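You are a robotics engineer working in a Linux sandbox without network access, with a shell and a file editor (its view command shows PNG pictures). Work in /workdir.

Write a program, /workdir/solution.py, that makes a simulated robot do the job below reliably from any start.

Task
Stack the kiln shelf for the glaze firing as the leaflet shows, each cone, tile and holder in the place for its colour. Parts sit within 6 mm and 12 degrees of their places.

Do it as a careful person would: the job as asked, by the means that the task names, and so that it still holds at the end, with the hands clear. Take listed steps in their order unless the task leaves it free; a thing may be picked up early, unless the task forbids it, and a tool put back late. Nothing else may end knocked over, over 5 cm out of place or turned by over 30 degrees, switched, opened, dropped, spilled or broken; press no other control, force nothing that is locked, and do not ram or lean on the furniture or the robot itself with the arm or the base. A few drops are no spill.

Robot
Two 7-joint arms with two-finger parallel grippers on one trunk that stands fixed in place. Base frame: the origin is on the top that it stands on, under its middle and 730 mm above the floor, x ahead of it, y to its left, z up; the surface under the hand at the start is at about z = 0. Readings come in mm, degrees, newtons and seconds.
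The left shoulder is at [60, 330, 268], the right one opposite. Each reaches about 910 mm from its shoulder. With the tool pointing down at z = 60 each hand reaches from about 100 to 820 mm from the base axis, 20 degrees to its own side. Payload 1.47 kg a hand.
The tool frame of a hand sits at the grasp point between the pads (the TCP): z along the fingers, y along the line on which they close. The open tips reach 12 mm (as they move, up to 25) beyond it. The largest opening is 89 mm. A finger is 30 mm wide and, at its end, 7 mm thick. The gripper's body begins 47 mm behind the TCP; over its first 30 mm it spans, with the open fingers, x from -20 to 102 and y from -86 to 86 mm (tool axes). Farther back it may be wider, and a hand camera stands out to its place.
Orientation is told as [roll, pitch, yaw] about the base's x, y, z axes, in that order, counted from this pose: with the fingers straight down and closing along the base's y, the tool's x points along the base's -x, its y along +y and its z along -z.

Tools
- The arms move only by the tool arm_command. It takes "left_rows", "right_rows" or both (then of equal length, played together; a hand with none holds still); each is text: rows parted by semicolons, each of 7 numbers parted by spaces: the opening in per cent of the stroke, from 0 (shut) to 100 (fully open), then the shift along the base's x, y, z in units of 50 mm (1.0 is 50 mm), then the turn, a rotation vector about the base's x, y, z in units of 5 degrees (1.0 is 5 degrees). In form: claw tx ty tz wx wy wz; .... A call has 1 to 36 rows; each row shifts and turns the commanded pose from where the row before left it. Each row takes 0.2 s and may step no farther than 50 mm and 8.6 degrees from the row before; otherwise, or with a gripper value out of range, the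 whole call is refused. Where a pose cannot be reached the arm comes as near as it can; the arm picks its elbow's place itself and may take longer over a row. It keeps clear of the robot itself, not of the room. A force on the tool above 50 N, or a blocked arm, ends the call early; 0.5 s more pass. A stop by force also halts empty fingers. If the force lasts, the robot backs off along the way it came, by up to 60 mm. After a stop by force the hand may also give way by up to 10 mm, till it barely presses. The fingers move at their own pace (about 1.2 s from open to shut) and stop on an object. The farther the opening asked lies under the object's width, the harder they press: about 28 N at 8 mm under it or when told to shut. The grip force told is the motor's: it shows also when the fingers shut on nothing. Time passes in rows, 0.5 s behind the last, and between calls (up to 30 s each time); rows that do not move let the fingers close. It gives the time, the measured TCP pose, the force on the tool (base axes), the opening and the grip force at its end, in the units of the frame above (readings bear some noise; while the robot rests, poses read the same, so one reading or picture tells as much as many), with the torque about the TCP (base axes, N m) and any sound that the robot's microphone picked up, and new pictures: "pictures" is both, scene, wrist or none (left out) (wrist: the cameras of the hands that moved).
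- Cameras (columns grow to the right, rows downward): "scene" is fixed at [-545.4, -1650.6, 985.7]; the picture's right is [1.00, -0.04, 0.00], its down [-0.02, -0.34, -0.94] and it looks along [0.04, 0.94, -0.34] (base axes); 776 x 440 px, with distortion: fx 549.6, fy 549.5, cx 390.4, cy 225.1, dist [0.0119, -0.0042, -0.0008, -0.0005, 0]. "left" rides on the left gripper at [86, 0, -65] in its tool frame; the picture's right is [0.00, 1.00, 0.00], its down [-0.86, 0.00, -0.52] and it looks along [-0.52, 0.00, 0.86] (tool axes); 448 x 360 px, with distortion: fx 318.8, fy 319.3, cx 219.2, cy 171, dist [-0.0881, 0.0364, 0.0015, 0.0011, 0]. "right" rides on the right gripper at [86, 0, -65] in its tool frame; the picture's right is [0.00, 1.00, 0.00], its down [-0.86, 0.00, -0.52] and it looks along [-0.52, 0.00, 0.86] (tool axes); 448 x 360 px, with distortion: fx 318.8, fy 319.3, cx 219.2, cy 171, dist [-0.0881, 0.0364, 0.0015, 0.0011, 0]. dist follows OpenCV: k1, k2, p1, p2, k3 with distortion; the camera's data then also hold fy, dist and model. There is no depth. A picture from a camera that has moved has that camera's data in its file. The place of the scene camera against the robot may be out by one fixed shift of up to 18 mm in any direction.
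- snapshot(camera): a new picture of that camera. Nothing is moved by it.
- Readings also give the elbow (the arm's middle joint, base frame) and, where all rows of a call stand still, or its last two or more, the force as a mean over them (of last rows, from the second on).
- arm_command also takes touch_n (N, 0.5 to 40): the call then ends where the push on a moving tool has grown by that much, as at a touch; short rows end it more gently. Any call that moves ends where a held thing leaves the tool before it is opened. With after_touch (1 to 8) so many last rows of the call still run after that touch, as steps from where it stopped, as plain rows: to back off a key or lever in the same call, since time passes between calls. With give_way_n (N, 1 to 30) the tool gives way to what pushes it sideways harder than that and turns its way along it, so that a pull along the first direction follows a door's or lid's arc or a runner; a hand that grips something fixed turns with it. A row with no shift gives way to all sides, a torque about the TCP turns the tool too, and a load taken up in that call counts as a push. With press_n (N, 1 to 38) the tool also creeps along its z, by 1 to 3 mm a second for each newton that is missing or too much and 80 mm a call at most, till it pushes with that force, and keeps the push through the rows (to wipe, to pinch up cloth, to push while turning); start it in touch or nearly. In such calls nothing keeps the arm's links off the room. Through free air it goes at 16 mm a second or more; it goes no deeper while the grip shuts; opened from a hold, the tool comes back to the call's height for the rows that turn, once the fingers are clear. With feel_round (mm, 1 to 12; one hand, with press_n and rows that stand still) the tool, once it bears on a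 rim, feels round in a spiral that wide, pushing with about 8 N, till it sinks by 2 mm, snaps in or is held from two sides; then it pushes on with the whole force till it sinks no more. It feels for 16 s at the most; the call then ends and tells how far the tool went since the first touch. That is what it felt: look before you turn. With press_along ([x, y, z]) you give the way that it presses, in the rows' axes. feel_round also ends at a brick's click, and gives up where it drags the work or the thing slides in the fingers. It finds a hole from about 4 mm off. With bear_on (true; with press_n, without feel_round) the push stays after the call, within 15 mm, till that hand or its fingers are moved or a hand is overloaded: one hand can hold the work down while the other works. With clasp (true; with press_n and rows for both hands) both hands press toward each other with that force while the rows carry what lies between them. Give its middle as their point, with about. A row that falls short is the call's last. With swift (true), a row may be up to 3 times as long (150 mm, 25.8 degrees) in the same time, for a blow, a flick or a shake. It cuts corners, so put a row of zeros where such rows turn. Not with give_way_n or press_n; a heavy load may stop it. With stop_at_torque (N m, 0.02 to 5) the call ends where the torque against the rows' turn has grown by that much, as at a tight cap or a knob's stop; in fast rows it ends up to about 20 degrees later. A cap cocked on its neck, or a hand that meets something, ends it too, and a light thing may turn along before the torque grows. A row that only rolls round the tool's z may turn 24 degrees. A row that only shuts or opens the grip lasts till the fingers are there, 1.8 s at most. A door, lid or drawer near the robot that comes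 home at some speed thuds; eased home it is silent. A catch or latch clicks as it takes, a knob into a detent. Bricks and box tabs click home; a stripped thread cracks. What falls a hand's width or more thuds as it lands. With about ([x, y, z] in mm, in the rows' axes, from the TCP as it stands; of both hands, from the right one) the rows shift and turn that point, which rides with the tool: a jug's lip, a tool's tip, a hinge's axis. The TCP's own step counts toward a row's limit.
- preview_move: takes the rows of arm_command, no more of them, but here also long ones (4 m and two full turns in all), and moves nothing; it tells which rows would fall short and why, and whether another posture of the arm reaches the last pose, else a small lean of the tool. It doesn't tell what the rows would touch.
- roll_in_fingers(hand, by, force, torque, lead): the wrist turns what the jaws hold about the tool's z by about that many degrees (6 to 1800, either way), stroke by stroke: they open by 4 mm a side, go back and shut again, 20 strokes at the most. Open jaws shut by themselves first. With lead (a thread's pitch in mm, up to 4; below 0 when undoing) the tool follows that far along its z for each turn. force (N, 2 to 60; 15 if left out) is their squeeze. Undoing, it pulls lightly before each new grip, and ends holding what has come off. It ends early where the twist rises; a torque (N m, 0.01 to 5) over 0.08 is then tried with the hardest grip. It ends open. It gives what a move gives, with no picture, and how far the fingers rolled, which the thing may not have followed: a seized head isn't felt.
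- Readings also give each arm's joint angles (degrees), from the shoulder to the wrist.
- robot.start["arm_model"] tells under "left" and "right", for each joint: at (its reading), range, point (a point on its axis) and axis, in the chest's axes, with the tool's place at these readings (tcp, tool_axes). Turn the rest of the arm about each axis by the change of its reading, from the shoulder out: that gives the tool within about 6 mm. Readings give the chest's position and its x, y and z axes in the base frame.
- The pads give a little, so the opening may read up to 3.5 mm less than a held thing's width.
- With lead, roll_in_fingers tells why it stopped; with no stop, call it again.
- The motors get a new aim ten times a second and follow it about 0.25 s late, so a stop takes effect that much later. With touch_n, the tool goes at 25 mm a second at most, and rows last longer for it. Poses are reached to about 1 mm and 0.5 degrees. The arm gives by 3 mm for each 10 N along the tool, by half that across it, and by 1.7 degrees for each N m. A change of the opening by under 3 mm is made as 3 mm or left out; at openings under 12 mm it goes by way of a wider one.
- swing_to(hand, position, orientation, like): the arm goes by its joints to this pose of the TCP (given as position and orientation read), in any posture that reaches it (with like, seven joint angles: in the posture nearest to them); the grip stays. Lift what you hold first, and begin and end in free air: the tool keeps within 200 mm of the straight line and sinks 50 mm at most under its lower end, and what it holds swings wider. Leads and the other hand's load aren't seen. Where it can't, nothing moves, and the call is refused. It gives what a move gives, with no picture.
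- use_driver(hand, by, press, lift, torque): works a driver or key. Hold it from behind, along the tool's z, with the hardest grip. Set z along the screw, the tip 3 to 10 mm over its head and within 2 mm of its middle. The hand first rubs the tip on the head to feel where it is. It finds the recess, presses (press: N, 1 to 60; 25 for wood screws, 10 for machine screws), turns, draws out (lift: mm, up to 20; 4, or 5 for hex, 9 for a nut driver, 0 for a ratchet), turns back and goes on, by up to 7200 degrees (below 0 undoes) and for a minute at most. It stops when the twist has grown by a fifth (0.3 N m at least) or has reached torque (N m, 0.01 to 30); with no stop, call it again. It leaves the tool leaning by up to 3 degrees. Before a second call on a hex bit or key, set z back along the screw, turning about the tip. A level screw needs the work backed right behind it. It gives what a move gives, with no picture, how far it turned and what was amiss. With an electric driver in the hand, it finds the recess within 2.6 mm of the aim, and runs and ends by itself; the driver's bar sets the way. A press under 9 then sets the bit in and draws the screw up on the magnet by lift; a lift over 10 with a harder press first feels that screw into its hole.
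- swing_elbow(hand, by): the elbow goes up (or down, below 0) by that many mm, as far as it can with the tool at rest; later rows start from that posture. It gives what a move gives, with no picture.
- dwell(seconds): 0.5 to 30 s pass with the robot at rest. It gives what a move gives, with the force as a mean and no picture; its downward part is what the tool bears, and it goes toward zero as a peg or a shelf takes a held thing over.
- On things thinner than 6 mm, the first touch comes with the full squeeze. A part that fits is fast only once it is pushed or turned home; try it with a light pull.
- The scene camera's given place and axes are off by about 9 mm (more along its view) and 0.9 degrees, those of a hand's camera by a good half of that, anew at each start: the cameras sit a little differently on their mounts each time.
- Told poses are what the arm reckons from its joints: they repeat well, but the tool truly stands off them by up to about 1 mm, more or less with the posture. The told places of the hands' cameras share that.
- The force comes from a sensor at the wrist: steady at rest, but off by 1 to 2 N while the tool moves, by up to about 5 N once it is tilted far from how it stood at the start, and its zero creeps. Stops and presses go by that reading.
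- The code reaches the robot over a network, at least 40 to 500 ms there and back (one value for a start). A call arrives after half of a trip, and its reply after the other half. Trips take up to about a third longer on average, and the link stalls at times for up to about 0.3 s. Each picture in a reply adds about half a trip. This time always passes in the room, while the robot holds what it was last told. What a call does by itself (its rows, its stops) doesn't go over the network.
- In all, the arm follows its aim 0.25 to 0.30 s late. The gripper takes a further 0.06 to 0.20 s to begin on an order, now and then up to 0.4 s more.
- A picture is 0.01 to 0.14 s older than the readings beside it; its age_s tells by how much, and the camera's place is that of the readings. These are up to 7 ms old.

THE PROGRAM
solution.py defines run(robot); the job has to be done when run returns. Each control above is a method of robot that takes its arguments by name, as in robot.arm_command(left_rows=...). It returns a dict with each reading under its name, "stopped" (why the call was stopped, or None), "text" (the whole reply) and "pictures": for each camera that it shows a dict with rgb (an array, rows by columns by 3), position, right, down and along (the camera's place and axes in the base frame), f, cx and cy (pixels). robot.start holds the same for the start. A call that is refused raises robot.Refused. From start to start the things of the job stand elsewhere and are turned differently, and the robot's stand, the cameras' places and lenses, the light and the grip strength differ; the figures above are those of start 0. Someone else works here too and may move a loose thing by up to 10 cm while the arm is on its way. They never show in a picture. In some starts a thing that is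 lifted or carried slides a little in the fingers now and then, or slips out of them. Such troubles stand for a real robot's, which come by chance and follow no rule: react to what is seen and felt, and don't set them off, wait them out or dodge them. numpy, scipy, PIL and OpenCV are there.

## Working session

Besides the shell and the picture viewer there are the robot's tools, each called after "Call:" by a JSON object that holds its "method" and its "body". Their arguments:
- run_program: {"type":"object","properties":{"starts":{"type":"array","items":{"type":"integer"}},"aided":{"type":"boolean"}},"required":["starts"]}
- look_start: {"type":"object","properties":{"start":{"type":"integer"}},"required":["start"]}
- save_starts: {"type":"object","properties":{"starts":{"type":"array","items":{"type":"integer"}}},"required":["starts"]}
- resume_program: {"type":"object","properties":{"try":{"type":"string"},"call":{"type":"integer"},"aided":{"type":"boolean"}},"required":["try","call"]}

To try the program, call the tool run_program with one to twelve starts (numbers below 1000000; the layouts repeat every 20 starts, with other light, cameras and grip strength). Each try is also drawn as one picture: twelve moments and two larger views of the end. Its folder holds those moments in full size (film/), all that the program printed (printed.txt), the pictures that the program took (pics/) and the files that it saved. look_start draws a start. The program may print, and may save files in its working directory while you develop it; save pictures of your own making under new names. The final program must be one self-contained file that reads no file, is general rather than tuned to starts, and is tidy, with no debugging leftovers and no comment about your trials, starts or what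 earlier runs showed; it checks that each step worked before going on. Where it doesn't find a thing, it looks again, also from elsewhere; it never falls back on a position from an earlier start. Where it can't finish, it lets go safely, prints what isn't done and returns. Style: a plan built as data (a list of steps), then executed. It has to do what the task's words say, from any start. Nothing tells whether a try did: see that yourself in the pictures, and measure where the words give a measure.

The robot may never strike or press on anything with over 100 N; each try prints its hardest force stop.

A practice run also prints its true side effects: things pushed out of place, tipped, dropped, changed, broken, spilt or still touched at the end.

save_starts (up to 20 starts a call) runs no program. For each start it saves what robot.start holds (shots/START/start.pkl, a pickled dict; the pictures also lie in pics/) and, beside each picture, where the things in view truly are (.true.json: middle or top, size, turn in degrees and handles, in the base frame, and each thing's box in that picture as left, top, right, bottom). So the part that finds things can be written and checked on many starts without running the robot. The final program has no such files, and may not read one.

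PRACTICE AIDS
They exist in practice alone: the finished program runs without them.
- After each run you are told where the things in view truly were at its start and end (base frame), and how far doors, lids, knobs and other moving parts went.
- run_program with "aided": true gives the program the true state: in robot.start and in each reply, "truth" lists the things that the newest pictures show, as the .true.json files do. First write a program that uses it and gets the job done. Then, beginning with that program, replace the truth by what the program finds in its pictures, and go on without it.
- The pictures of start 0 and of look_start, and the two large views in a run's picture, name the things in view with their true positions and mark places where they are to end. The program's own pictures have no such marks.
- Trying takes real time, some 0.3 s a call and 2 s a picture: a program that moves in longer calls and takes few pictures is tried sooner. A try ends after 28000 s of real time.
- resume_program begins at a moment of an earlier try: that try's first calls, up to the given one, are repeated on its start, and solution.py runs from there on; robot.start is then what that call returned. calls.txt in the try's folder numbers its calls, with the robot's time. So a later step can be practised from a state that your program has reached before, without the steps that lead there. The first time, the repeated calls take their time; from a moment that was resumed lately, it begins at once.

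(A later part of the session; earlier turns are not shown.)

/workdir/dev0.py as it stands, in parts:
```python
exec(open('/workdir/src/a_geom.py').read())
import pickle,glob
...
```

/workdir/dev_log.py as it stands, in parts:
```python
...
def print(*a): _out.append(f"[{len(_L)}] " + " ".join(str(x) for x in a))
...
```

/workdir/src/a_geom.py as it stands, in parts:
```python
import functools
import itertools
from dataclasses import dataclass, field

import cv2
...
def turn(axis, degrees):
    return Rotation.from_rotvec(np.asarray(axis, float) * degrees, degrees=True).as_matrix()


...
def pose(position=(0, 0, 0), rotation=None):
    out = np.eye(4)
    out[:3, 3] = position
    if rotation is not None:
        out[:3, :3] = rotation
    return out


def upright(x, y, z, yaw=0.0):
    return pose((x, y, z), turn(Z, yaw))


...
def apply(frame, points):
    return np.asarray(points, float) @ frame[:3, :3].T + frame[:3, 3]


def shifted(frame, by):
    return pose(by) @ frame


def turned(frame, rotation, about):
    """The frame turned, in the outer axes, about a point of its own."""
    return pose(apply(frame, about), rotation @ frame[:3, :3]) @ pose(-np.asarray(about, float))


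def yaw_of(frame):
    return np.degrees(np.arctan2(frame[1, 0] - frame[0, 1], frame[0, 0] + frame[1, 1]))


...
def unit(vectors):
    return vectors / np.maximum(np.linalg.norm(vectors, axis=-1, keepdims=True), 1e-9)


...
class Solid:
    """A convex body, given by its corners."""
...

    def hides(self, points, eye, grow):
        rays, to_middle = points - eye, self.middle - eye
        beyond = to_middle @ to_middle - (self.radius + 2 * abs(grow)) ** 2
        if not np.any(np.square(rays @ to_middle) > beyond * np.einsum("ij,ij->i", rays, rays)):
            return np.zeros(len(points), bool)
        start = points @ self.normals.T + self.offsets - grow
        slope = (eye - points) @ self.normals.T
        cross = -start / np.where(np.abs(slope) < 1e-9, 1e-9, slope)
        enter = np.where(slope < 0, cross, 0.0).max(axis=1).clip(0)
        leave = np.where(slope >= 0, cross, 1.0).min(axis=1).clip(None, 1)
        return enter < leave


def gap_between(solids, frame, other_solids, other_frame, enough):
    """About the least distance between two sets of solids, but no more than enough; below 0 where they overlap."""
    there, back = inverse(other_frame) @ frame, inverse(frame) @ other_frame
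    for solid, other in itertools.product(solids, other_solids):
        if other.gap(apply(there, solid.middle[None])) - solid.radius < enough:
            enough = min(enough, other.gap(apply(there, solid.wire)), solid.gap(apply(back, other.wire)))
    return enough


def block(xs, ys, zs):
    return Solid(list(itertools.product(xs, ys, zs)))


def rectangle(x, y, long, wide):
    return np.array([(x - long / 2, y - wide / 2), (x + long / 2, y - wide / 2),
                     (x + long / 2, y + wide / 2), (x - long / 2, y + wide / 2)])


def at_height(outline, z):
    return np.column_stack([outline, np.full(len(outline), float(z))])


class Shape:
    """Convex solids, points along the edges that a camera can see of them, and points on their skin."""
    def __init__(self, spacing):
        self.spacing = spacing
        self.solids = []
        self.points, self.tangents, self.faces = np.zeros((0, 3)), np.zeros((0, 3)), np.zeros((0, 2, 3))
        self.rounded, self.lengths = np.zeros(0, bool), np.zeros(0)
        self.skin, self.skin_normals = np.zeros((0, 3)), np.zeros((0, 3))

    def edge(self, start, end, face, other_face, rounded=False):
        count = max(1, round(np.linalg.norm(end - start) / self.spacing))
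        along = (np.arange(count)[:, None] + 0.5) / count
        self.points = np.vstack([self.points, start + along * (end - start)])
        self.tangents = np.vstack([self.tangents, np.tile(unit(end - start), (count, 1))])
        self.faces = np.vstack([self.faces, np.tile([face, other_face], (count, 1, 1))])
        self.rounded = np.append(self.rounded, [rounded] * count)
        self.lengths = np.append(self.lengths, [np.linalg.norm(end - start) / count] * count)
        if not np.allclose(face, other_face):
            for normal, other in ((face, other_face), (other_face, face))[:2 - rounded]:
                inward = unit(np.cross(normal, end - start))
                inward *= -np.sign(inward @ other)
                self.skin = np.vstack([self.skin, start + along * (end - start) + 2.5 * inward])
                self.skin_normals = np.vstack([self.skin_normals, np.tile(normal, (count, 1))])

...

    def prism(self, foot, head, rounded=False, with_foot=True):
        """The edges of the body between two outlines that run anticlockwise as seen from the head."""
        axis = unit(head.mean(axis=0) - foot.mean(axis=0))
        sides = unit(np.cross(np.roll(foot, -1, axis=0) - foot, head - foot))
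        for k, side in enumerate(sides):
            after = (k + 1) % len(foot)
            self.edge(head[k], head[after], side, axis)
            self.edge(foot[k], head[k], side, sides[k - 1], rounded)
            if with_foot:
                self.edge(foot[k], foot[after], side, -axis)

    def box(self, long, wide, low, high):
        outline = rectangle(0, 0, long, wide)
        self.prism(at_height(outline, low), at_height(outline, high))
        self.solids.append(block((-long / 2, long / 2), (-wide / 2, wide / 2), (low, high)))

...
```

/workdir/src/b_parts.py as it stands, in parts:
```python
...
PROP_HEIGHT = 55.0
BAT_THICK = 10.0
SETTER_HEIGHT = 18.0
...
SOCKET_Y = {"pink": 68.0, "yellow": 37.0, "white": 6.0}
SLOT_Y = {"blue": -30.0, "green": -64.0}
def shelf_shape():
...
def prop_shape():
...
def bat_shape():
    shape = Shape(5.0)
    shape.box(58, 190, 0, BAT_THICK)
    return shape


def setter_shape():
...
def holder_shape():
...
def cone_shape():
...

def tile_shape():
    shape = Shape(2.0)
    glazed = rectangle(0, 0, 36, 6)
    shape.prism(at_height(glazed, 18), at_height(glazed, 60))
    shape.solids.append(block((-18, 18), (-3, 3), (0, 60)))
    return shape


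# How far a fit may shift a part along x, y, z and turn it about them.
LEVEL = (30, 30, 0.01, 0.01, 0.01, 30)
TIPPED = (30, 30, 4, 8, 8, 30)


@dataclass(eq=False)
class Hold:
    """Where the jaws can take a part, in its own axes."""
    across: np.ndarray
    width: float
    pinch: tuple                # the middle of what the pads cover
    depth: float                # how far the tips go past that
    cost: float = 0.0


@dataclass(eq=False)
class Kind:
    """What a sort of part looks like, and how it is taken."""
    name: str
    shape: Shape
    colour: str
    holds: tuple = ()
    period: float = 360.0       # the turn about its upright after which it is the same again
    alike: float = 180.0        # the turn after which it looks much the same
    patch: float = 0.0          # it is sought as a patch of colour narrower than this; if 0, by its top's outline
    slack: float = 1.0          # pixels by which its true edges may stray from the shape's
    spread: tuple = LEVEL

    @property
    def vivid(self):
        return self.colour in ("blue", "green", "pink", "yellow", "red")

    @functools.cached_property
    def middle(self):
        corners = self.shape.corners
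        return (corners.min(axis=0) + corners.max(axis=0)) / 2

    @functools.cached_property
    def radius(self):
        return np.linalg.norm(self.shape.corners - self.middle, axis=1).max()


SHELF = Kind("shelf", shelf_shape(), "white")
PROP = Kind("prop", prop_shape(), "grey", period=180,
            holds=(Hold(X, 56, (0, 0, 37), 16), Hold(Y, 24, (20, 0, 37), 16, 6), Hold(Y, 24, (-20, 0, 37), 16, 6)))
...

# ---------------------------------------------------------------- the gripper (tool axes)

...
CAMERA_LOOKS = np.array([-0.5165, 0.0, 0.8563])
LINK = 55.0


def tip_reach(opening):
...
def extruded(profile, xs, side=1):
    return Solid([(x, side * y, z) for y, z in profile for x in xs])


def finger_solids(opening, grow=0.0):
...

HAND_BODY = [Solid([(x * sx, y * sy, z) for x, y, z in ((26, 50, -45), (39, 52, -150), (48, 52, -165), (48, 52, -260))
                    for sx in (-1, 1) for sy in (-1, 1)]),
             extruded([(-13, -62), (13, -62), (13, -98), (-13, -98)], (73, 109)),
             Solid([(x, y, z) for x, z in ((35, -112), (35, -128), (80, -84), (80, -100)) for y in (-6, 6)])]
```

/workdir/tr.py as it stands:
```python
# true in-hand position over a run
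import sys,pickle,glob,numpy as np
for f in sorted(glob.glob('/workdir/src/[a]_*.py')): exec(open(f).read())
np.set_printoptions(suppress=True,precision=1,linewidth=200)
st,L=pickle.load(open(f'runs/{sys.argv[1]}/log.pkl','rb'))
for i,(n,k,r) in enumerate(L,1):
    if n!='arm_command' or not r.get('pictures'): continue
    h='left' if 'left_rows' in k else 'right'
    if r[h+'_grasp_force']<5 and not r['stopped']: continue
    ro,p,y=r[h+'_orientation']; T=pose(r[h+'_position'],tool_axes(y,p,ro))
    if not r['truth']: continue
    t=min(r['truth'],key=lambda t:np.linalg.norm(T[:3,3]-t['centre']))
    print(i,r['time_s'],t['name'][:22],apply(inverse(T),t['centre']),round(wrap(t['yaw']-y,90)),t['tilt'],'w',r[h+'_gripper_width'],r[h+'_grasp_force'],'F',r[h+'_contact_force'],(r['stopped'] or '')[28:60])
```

```bash
cd /workdir && python rl.py 012_start1 4 0.8 25 50 76 62 89 103 144 71; python tr.py 011_start0 | cut -c1-130 | head -40; python tr.py 013_start7 | cut -c1-130 | head
```

```text
24 88.8 kiln prop [-0.2 -0.2 15.6] 0 0 w 56.1 27.3 F [0.1, -0.1, -1.4] 
25 93.8 kiln prop [-0.2  0.5 15.6] 0 0 w 56.1 27.2 F [-0.1, -0.3, -1.1] 
27 97.1 kiln prop [-0.5 -0.2 14.9] 0 0 w 56.1 27.3 F [-0.4, -0.1, 0.3] : the force on the tool changed 
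36 113.7 kiln prop [ 0.   0.3 14.7] 0 0 w 56.1 27.4 F [0.0, 0.0, -1.3] 
38 122.7 kiln prop [-0.7 -0.2 14.8] 0 0 w 56.1 27.3 F [-0.2, -0.3, -1.0] 
40 126.0 kiln prop [-0.5  0.6 14.8] 0 0 w 56.1 27.3 F [0.1, 0.1, 0.2] : the force on the tool changed 
49 143.3 unfired blue phone hol [5.5 0.4 3.2] 1 0 w 59.7 24.6 F [-0.1, -0.2, -1.1] 
50 149.4 unfired blue phone hol [7.7 0.4 6.3] 0 1 w 59.1 23.8 F [0.0, 0.0, -0.6] 
52 152.1 unfired blue phone hol [ 7.7 -0.2  7. ] 0 2 w 59.1 24.2 F [-0.2, 0.2, 0.5] : the force on the tool changed 
61 171.9 narrow kiln bat [-0.1  0.6 12.3] 0 0 w 58.1 27.3 F [-0.1, 0.1, -2.1] 
62 180.0 narrow kiln bat [ 0.9 -0.  12.2] 0 0 w 58.1 27.6 F [-0.2, 0.0, -2.1] 
64 183.5 narrow kiln bat [ 0.   0.3 12.6] 0 0 w 58.1 27.4 F [-0.2, 0.0, -1.9] : the force on the tool changed 
73 200.1 unfired green phone ho [-0.5 -0.1  0.4] 0 0 w 73.3 27.3 F [0.0, -0.1, -1.0] 
74 207.6 unfired green phone ho [-0.9  0.5  1.1] 0 1 w 73.3 27.3 F [-0.1, 0.0, -0.7] 
76 210.8 unfired green phone ho [0.  0.3 0.6] 0 1 w 73.3 27.5 F [-0.3, 0.1, 0.7] : the force on the tool changed 
85 226.9 test setter [ 0.2  0.4 16.9] 0 0 w 44.9 22.5 F [0.0, 0.0, -2.2] 
86 230.2 test setter [ 0.2  0.4 16.7] 0 0 w 44.9 22.6 F [0.0, 0.0, -2.1] 
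88 233.5 test setter [ 0.4 -0.3 16.7] 0 0 w 44.9 23.0 F [-0.2, 0.0, -2.1] : the force on the tool changed 
98 250.8 yellow witness cone [-0.3  0.1  5.5] 0 0 w 14.9 28.1 F [-0.2, 0.1, -0.2] 
99 255.1 yellow witness cone [-0.9 -0.1  5.5] 0 0 w 14.9 27.7 F [-0.2, 0.1, 0.0] 
100 256.6 yellow witness cone [-0.  -0.2  5.9] 0 1 w 14.9 27.7 F [-0.2, 0.1, -0.1] 
101 257.8 yellow witness cone [-0.2 -0.3  5.9] 0 2 w 14.9 28.1 F [-0.1, 0.2, -0.2] 
102 259.1 yellow witness cone [-0.2  0.   6. ] 0 2 w 14.9 28.1 F [0.0, 0.1, -0.1] 
103 262.2 yellow witness cone [-0.5 -0.2  6.2] 0 2 w 14.9 28.1 F [-0.2, 0.1, 0.3] ): the force on the tool changed
104 264.0 yellow witness cone [-0.8  0.1  5.5] 0 2 w 14.9 27.9 F [-0.2, 0.0, -0.3] 
105 267.4 yellow witness cone [-0.7 -0.4  6. ] 0 2 w 14.9 28.3 F [-0.1, 0.1, 0.5] ): the force on the tool changed
106 269.2 yellow witness cone [ 0.  -0.1  5.6] 0 1 w 14.9 27.7 F [-0.1, -0.1, -0.4] 
107 272.4 yellow witness cone [-0.2 -0.4  5.9] 0 1 w 14.9 28.1 F [0.1, 0.1, 0.4] ): the force on the tool changed
108 274.2 yellow witness cone [-0.1 -0.5  5.5] 0 2 w 14.9 27.9 F [-0.1, 0.1, -0.2] 
109 277.4 yellow witness cone [-0.8  0.1  6. ] 0 2 w 14.9 27.9 F [0.0, 0.3, 0.4] ): the force on the tool changed
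110 279.3 yellow witness cone [-0.1 -0.1  6.2] 0 2 w 14.9 27.2 F [0.0, -0.1, -0.4] 
111 280.5 yellow witness cone [-0.2 -0.   6.3] 0 2 w 14.9 27.6 F [-0.1, 0.1, -0.4] 
112 281.8 yellow witness cone [-0.2 -0.   6.3] 0 2 w 14.9 28.0 F [-0.2, 0.1, -0.4] 
113 283.1 yellow witness cone [-0.6 -0.1  6.3] 0 1 w 14.9 28.2 F [0.0, 0.0, -0.2] 
114 286.3 yellow witness cone [-0.9  0.2  5.9] 0 1 w 14.9 28.3 F [0.0, 0.3, 0.5] ): the force on the tool changed
115 288.1 yellow witness cone [-0.2 -0.2  6.3] 0 1 w 14.9 27.4 F [0.0, 0.1, -0.3] 
116 289.4 yellow witness cone [-0.2 -0.3  6.2] 0 1 w 14.9 28.4 F [0.1, 0.2, -0.3] 
117 290.6 yellow witness cone [-0.1 -0.3  6.2] 0 1 w 14.9 27.9 F [0.1, 0.2, -0.2] 
118 291.9 yellow witness cone [-0.2 -0.3  6.2] 0 1 w 14.9 27.9 F [0.1, 0.1, -0.3] 
119 295.0 yellow witness cone [-0.8  0.1  5.9] 0 1 w 14.9 28.3 F [0.0, 0.2, 0.4] ): the force on the tool changed
27 92.1 kiln prop [-1.3  0.3 14.6] 0 0 w 56.1 27.9 F [0.3, -0.1, -0.7] 
28 96.5 kiln prop [-0.5 -0.5 14.5] 0 0 w 56.1 27.8 F [0.5, -0.1, -0.6] 
30 99.9 kiln prop [-1.1 -0.8 14.3] 0 0 w 56.1 27.2 F [0.4, 0.0, 0.7] : the force on the tool changed 
41 123.3 kiln prop [-1.4 -0.1 14.4] 0 0 w 56.1 27.5 F [0.4, 0.2, -1.0] 
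43 132.8 kiln prop [-0.6  0.4 26.2] 0 0 w 56.1 27.5 F [0.2, -0.4, 0.3] 
63 176.4 kiln prop [ 1.4 -0.3 15.5] 0 0 w 56.1 27.2 F [0.3, 0.2, -0.6] 
64 178.1 kiln prop [ 1.5 -0.3 15. ] 0 0 w 56.1 27.7 F [0.2, -0.1, -0.6] 
66 181.5 kiln prop [ 1.5  0.8 14.8] 0 0 w 56.1 27.5 F [0.5, 0.0, 0.8] : the force on the tool changed 
77 204.0 unfired blue phone hol [-2.9 -0.2  3.3] 0 0 w 59.2 27.1 F [0.2, 0.0, -0.8] 
78 207.5 unfired blue phone hol [-2.5 -0.3  3.6] 0 0 w 59.2 27.0 F [0.2, 0.1, -0.7] 
```

View /workdir/pics/a.png

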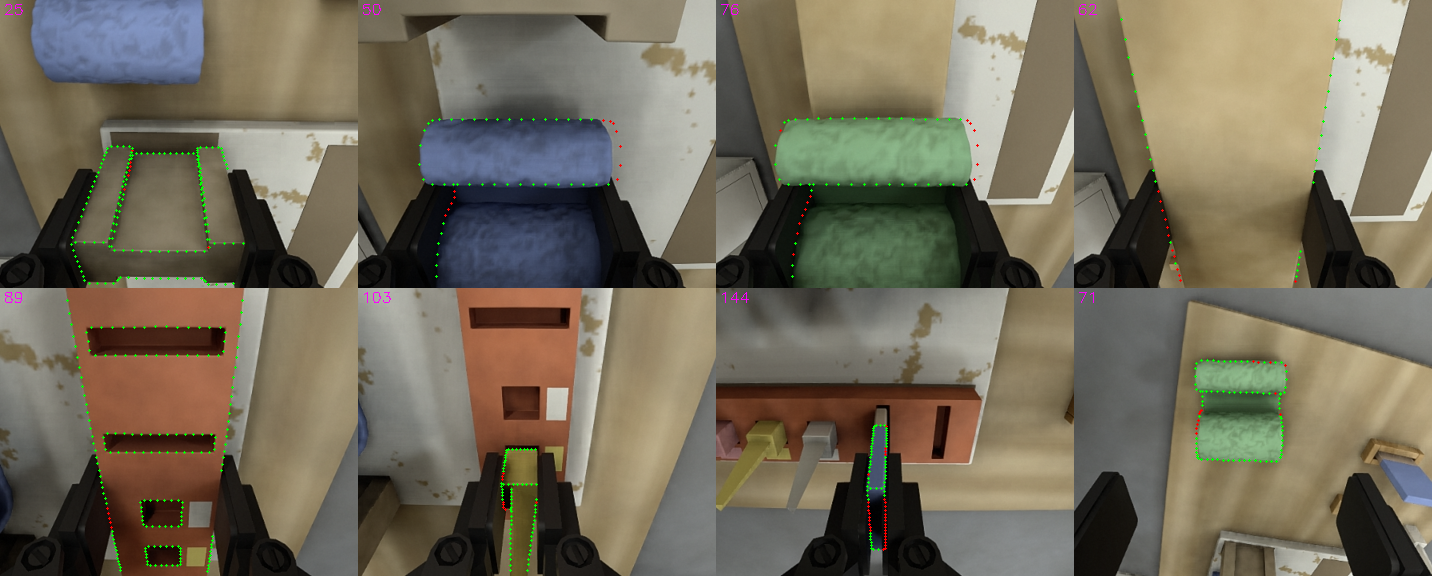

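```bash
cd /workdir && mkdir -p old && cp -r src old/src_v1 && python - <<'E'
import re
p='src/a_geom.py'; s=open(p).read()
s=s.replace('''import functools
import itertools
from dataclasses import dataclass, field
''','''import contextlib
import functools
import itertools
from dataclasses import dataclass, field
''')
a=s.index('    @functools.cached_property\n    def wire'); b=s.index('    def hides(')
s=s[:a]+'''    @functools.cached_property
    def cloud(self):
        """Points all over its faces and edges, at most 5 mm apart."""
        points = []
        for triangle in self.corners[self.hull.simplices]:
            sides = np.linalg.norm(np.roll(triangle, 1, axis=0) - np.roll(triangle, -1, axis=0), axis=1)
            tip, left, right = np.roll(triangle, -sides.argmin(), axis=0)
            foot = np.linspace(left, right, 2 + int(sides.min() / 5))
            points.append(np.linspace(foot, tip, 2 + int(sides.max() / 5)).reshape(-1, 3))
        return np.vstack(points)

'''+s[b:]
a=s.index('def gap_between'); b=s.index('def block(')
s=s[:a]+'''def cloud_of(solids):
    return np.vstack([solid.cloud for solid in solids])


'''+s[b:]
s=s.replace('''        self.rounded, self.lengths = np.zeros(0, bool), np.zeros(0)
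''','''        self.rounded, self.bare, self.lengths = np.zeros(0, bool), np.zeros(0, bool), np.zeros(0)
''')
s=s.replace('''    def edge(self, start, end, face, other_face, rounded=False):
''','''    def edge(self, start, end, face, other_face, rounded=False, bare=False):
        """A rounded edge shows only as an outline; a bare one lacks the part's colour."""
''')
s=s.replace('''        self.lengths = np.append(self.lengths, [np.linalg.norm(end - start) / count] * count)
        if not np.allclose(face, other_face):''','''        self.bare = np.append(self.bare, [bare] * count)
        self.lengths = np.append(self.lengths, [np.linalg.norm(end - start) / count] * count)
        if not bare and not np.allclose(face, other_face):''')
a=s.index('    def prism('); b=s.index('    def box(')
s=s[:a]+'''    def prism(self, foot, head, rounded=False, bare=False, with_foot=True):
        """The edges of the body between two outlines that run anticlockwise as seen from the head."""
        axis = unit(head.mean(axis=0) - foot.mean(axis=0))
        sides = unit(np.cross(np.roll(foot, -1, axis=0) - foot, head - foot))
        for k, side in enumerate(sides):
            after = (k + 1) % len(foot)
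            self.edge(head[k], head[after], side, axis, bare=bare)
            self.edge(foot[k], head[k], side, sides[k - 1], rounded, bare)
            if with_foot:
                self.edge(foot[k], foot[after], side, -axis, bare=bare)

'''+s[b:]
s=s.replace('''    @property
    def corners(self):
        return np.vstack([solid.corners for solid in self.solids])
''','''    @functools.cached_property
    def corners(self):
        return np.vstack([solid.corners for solid in self.solids])

    @functools.cached_property
    def cloud(self):
        return cloud_of(self.solids)
''')
s=s.replace('''def yaw_of(frame):''','''def raised(frame, by):
    return shifted(frame, by * Z)


def yaw_of(frame):''')
open(p,'w').write(s)

p='src/b_parts.py'; s=open(p).read()
a=s.index('def tile_shape'); b=s.index('# ---------------------------------------------------------------- the gripper')
s=s[:a]+'''def tile_shape():
    shape = Shape(2.0)
    outline = rectangle(0, 0, 36, 6)
    shape.prism(at_height(outline, 18), at_height(outline, 60))
    shape.prism(at_height(outline[::-1], 18), at_height(outline[::-1], 0), bare=True, with_foot=False)
    shape.solids.append(block((-18, 18), (-3, 3), (0, 60)))
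    return shape


@dataclass(eq=False)
class Hold:
    """Two opposite faces that the jaws can take a part by, in its own axes."""
    across: np.ndarray
    width: float
    low: tuple                  # low and high span what the pads may cover, midway between the faces
    high: tuple
    cost: float = 0.0
    least_area: float = 60.0


@dataclass(eq=False)
class Kind:
    """What a sort of part looks like, how it can lie, and how it is taken."""
    name: str
    shape: Shape
    colour: str
    holds: tuple = ()
    period: float = 360.0       # the turn about its upright after which it is the same again
    sides: tuple = ()           # which of its directions may point up once it has fallen over
    alike: tuple = ()           # moves in its own axes after which it looks much the same
    patch: float = 0.0          # standing, it is sought as a patch of colour narrower than this; if 0, by its edges
    slack: float = 1.0          # pixels by which its true edges may stray from the shape's

    @property
    def vivid(self):
        return self.colour in ("blue", "green", "pink", "yellow", "red")

    @functools.cached_property
    def middle(self):
        corners = self.shape.corners
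        return (corners.min(axis=0) + corners.max(axis=0)) / 2

    @functools.cached_property
    def radius(self):
        return np.linalg.norm(self.shape.corners - self.middle, axis=1).max()

    @functools.cached_property
    def rests(self):
        """Its poses on a level floor with its middle over the origin, the standing one first."""
        poses = [pose(rotation=Rotation.align_vectors([Z], [up])[0].as_matrix()) @ pose(-self.middle) for up in (Z, *self.sides)]
        return [raised(at, -self.span(at)[0]) for at in poses]

    def span(self, at):
        """Its lowest and highest height at a pose."""
        heights = apply(at, self.shape.corners)[:, 2]
        return heights.min(), heights.max()


def half_turn(axis, about):
    return turned(pose(), turn(axis, 180), about)


SHELF = Kind("shelf", shelf_shape(), "white", period=360)
PROP = Kind("prop", prop_shape(), "grey", period=180, sides=(Y, X), alike=(half_turn(X, (0, 0, PROP_HEIGHT / 2)),),
            holds=(Hold(X, 56, (0, -12, 22), (0, 12, 55)),
                   Hold(Y, 24, (16, 0, 22), (28, 0, 55), 2), Hold(Y, 24, (-28, 0, 22), (-16, 0, 55), 2)))
BAT = Kind("bat", bat_shape(), "tan", period=180, holds=(Hold(X, 58, (0, -32, 0), (0, 32, BAT_THICK)),))
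SETTER = Kind("setter", setter_shape(), "red", alike=(half_turn(Z, (0, 0, 0)),),
              holds=(Hold(X, 45, (0, -32, 0), (0, 32, SETTER_HEIGHT)),))
HOLDERS = {colour: Kind(f"{colour} holder", holder_shape(), colour, sides=(X, -X, (0, 0.29, -0.96)), patch=130, slack=1.6,
                        holds=(Hold(X, 60, (0, -10, 0), (0, 20, 30)), Hold(Y, 73, (-30, 0, 6), (30, 0, 22), 8, 150)))
           for colour in ("blue", "green")}
CONES = {colour: Kind(f"{colour} cone", cone_shape(), colour, sides=(X,), patch=36,
                      alike=tuple(upright(0, 0, 0, yaw) for yaw in (90, 180, 270)),
                      holds=(Hold(X, 15, (0, -7.5, 0), (0, 7.5, 23.5)), Hold(Y, 15, (-7.5, 0, 0), (7.5, 0, 23.5), 1)))
         for colour in SOCKET_Y}
TILES = {colour: Kind(f"{colour} tile", tile_shape(), colour, period=180, sides=(Y,), patch=50, alike=(half_turn(Y, (0, 0, 39)),),
                      holds=(Hold(Y, 6, (-18, 0, 36), (18, 0, 60)), Hold(X, 36, (0, -3, 28), (0, 3, 60), 4, 10)))
         for colour in SLOT_Y}


'''+s[b:]
s=s.replace('SHELF = Kind("shelf", shelf_shape(), "white", period=360)','SHELF = Kind("shelf", shelf_shape(), "white")')
a=s.index('HAND_BODY = ')
s=s[:a]+'''HAND_BODY = cloud_of([
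    Solid([(x * sx, y * sy, z) for x, y, z in ((26, 50, -45), (39, 52, -150), (48, 52, -165), (70, 70, -215), (70, 70, -290))
           for sx in (-1, 1) for sy in (-1, 1)]),
    extruded([(-13, -62), (13, -62), (13, -98), (-13, -98)], (73, 109)),
    Solid([(x, y, z) for x, z in ((35, -112), (35, -128), (80, -84), (80, -100)) for y in (-6, 6)])])


@functools.lru_cache(maxsize=None)
def hand_cloud(opening):
    """Points all over the fingers, the gripper, its camera and the wrist."""
    return np.vstack([cloud_of(finger_solids(opening)), HAND_BODY])
'''
s=s.replace('''LINK = 55.0
''','''LINK = 55.0
PAD_WIDE, PAD_LONG, PALM = 30.0, 36.0, -45.0
''')
open(p,'w').write(s)
E
python - <<'E'
exec(open('/workdir/src/a_geom.py').read()+open('/workdir/src/b_parts.py').read())
print(len(HAND_BODY),len(hand_cloud(30)),len(BAT.shape.cloud),len(HOLDERS['blue'].shape.cloud))
k=HOLDERS['blue']
for r in k.rests: print(r.round(2)[:3], np.sort(apply(r,k.shape.corners)[:,2])[:6].round(1))
h=ConvexHull(k.shape.corners); print(np.unique(h.equations.round(2),axis=0)[[0,1]]); 
e=np.unique(h.equations.round(3),axis=0); print(e[(e[:,2]>0.85)])
E
```

```text
17084 22372 2980 4286
[[ 1.    0.    0.    0.  ]
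 [ 0.    1.    0.   -0.05]
 [ 0.    0.    1.    0.  ]] [0. 0. 0. 0. 0. 0.]
[[ 0.    0.   -1.   20.15]
 [ 0.    1.    0.   -0.05]
 [ 1.    0.    0.   30.  ]] [0. 0. 0. 0. 0. 0.]
[[  0.     0.     1.   -20.15]
 [  0.     1.     0.    -0.05]
 [ -1.     0.     0.    30.  ]] [0. 0. 0. 0. 0. 0.]
[[ 1.    0.    0.    0.  ]
 [ 0.   -0.96 -0.29  5.87]
 [ 0.    0.29 -0.96 33.46]] [0.  0.  0.5 0.5 0.7 0.7]
[[ -1.     0.    -0.   -30.  ]
 [ -0.    -0.98   0.18 -38.51]]
[[ -0.     -0.371   0.928 -34.205]
 [  0.     -0.305   0.952 -33.069]
 [ -0.     -0.223   0.975 -34.964]
 [  0.      0.196   0.981 -43.322]]
```

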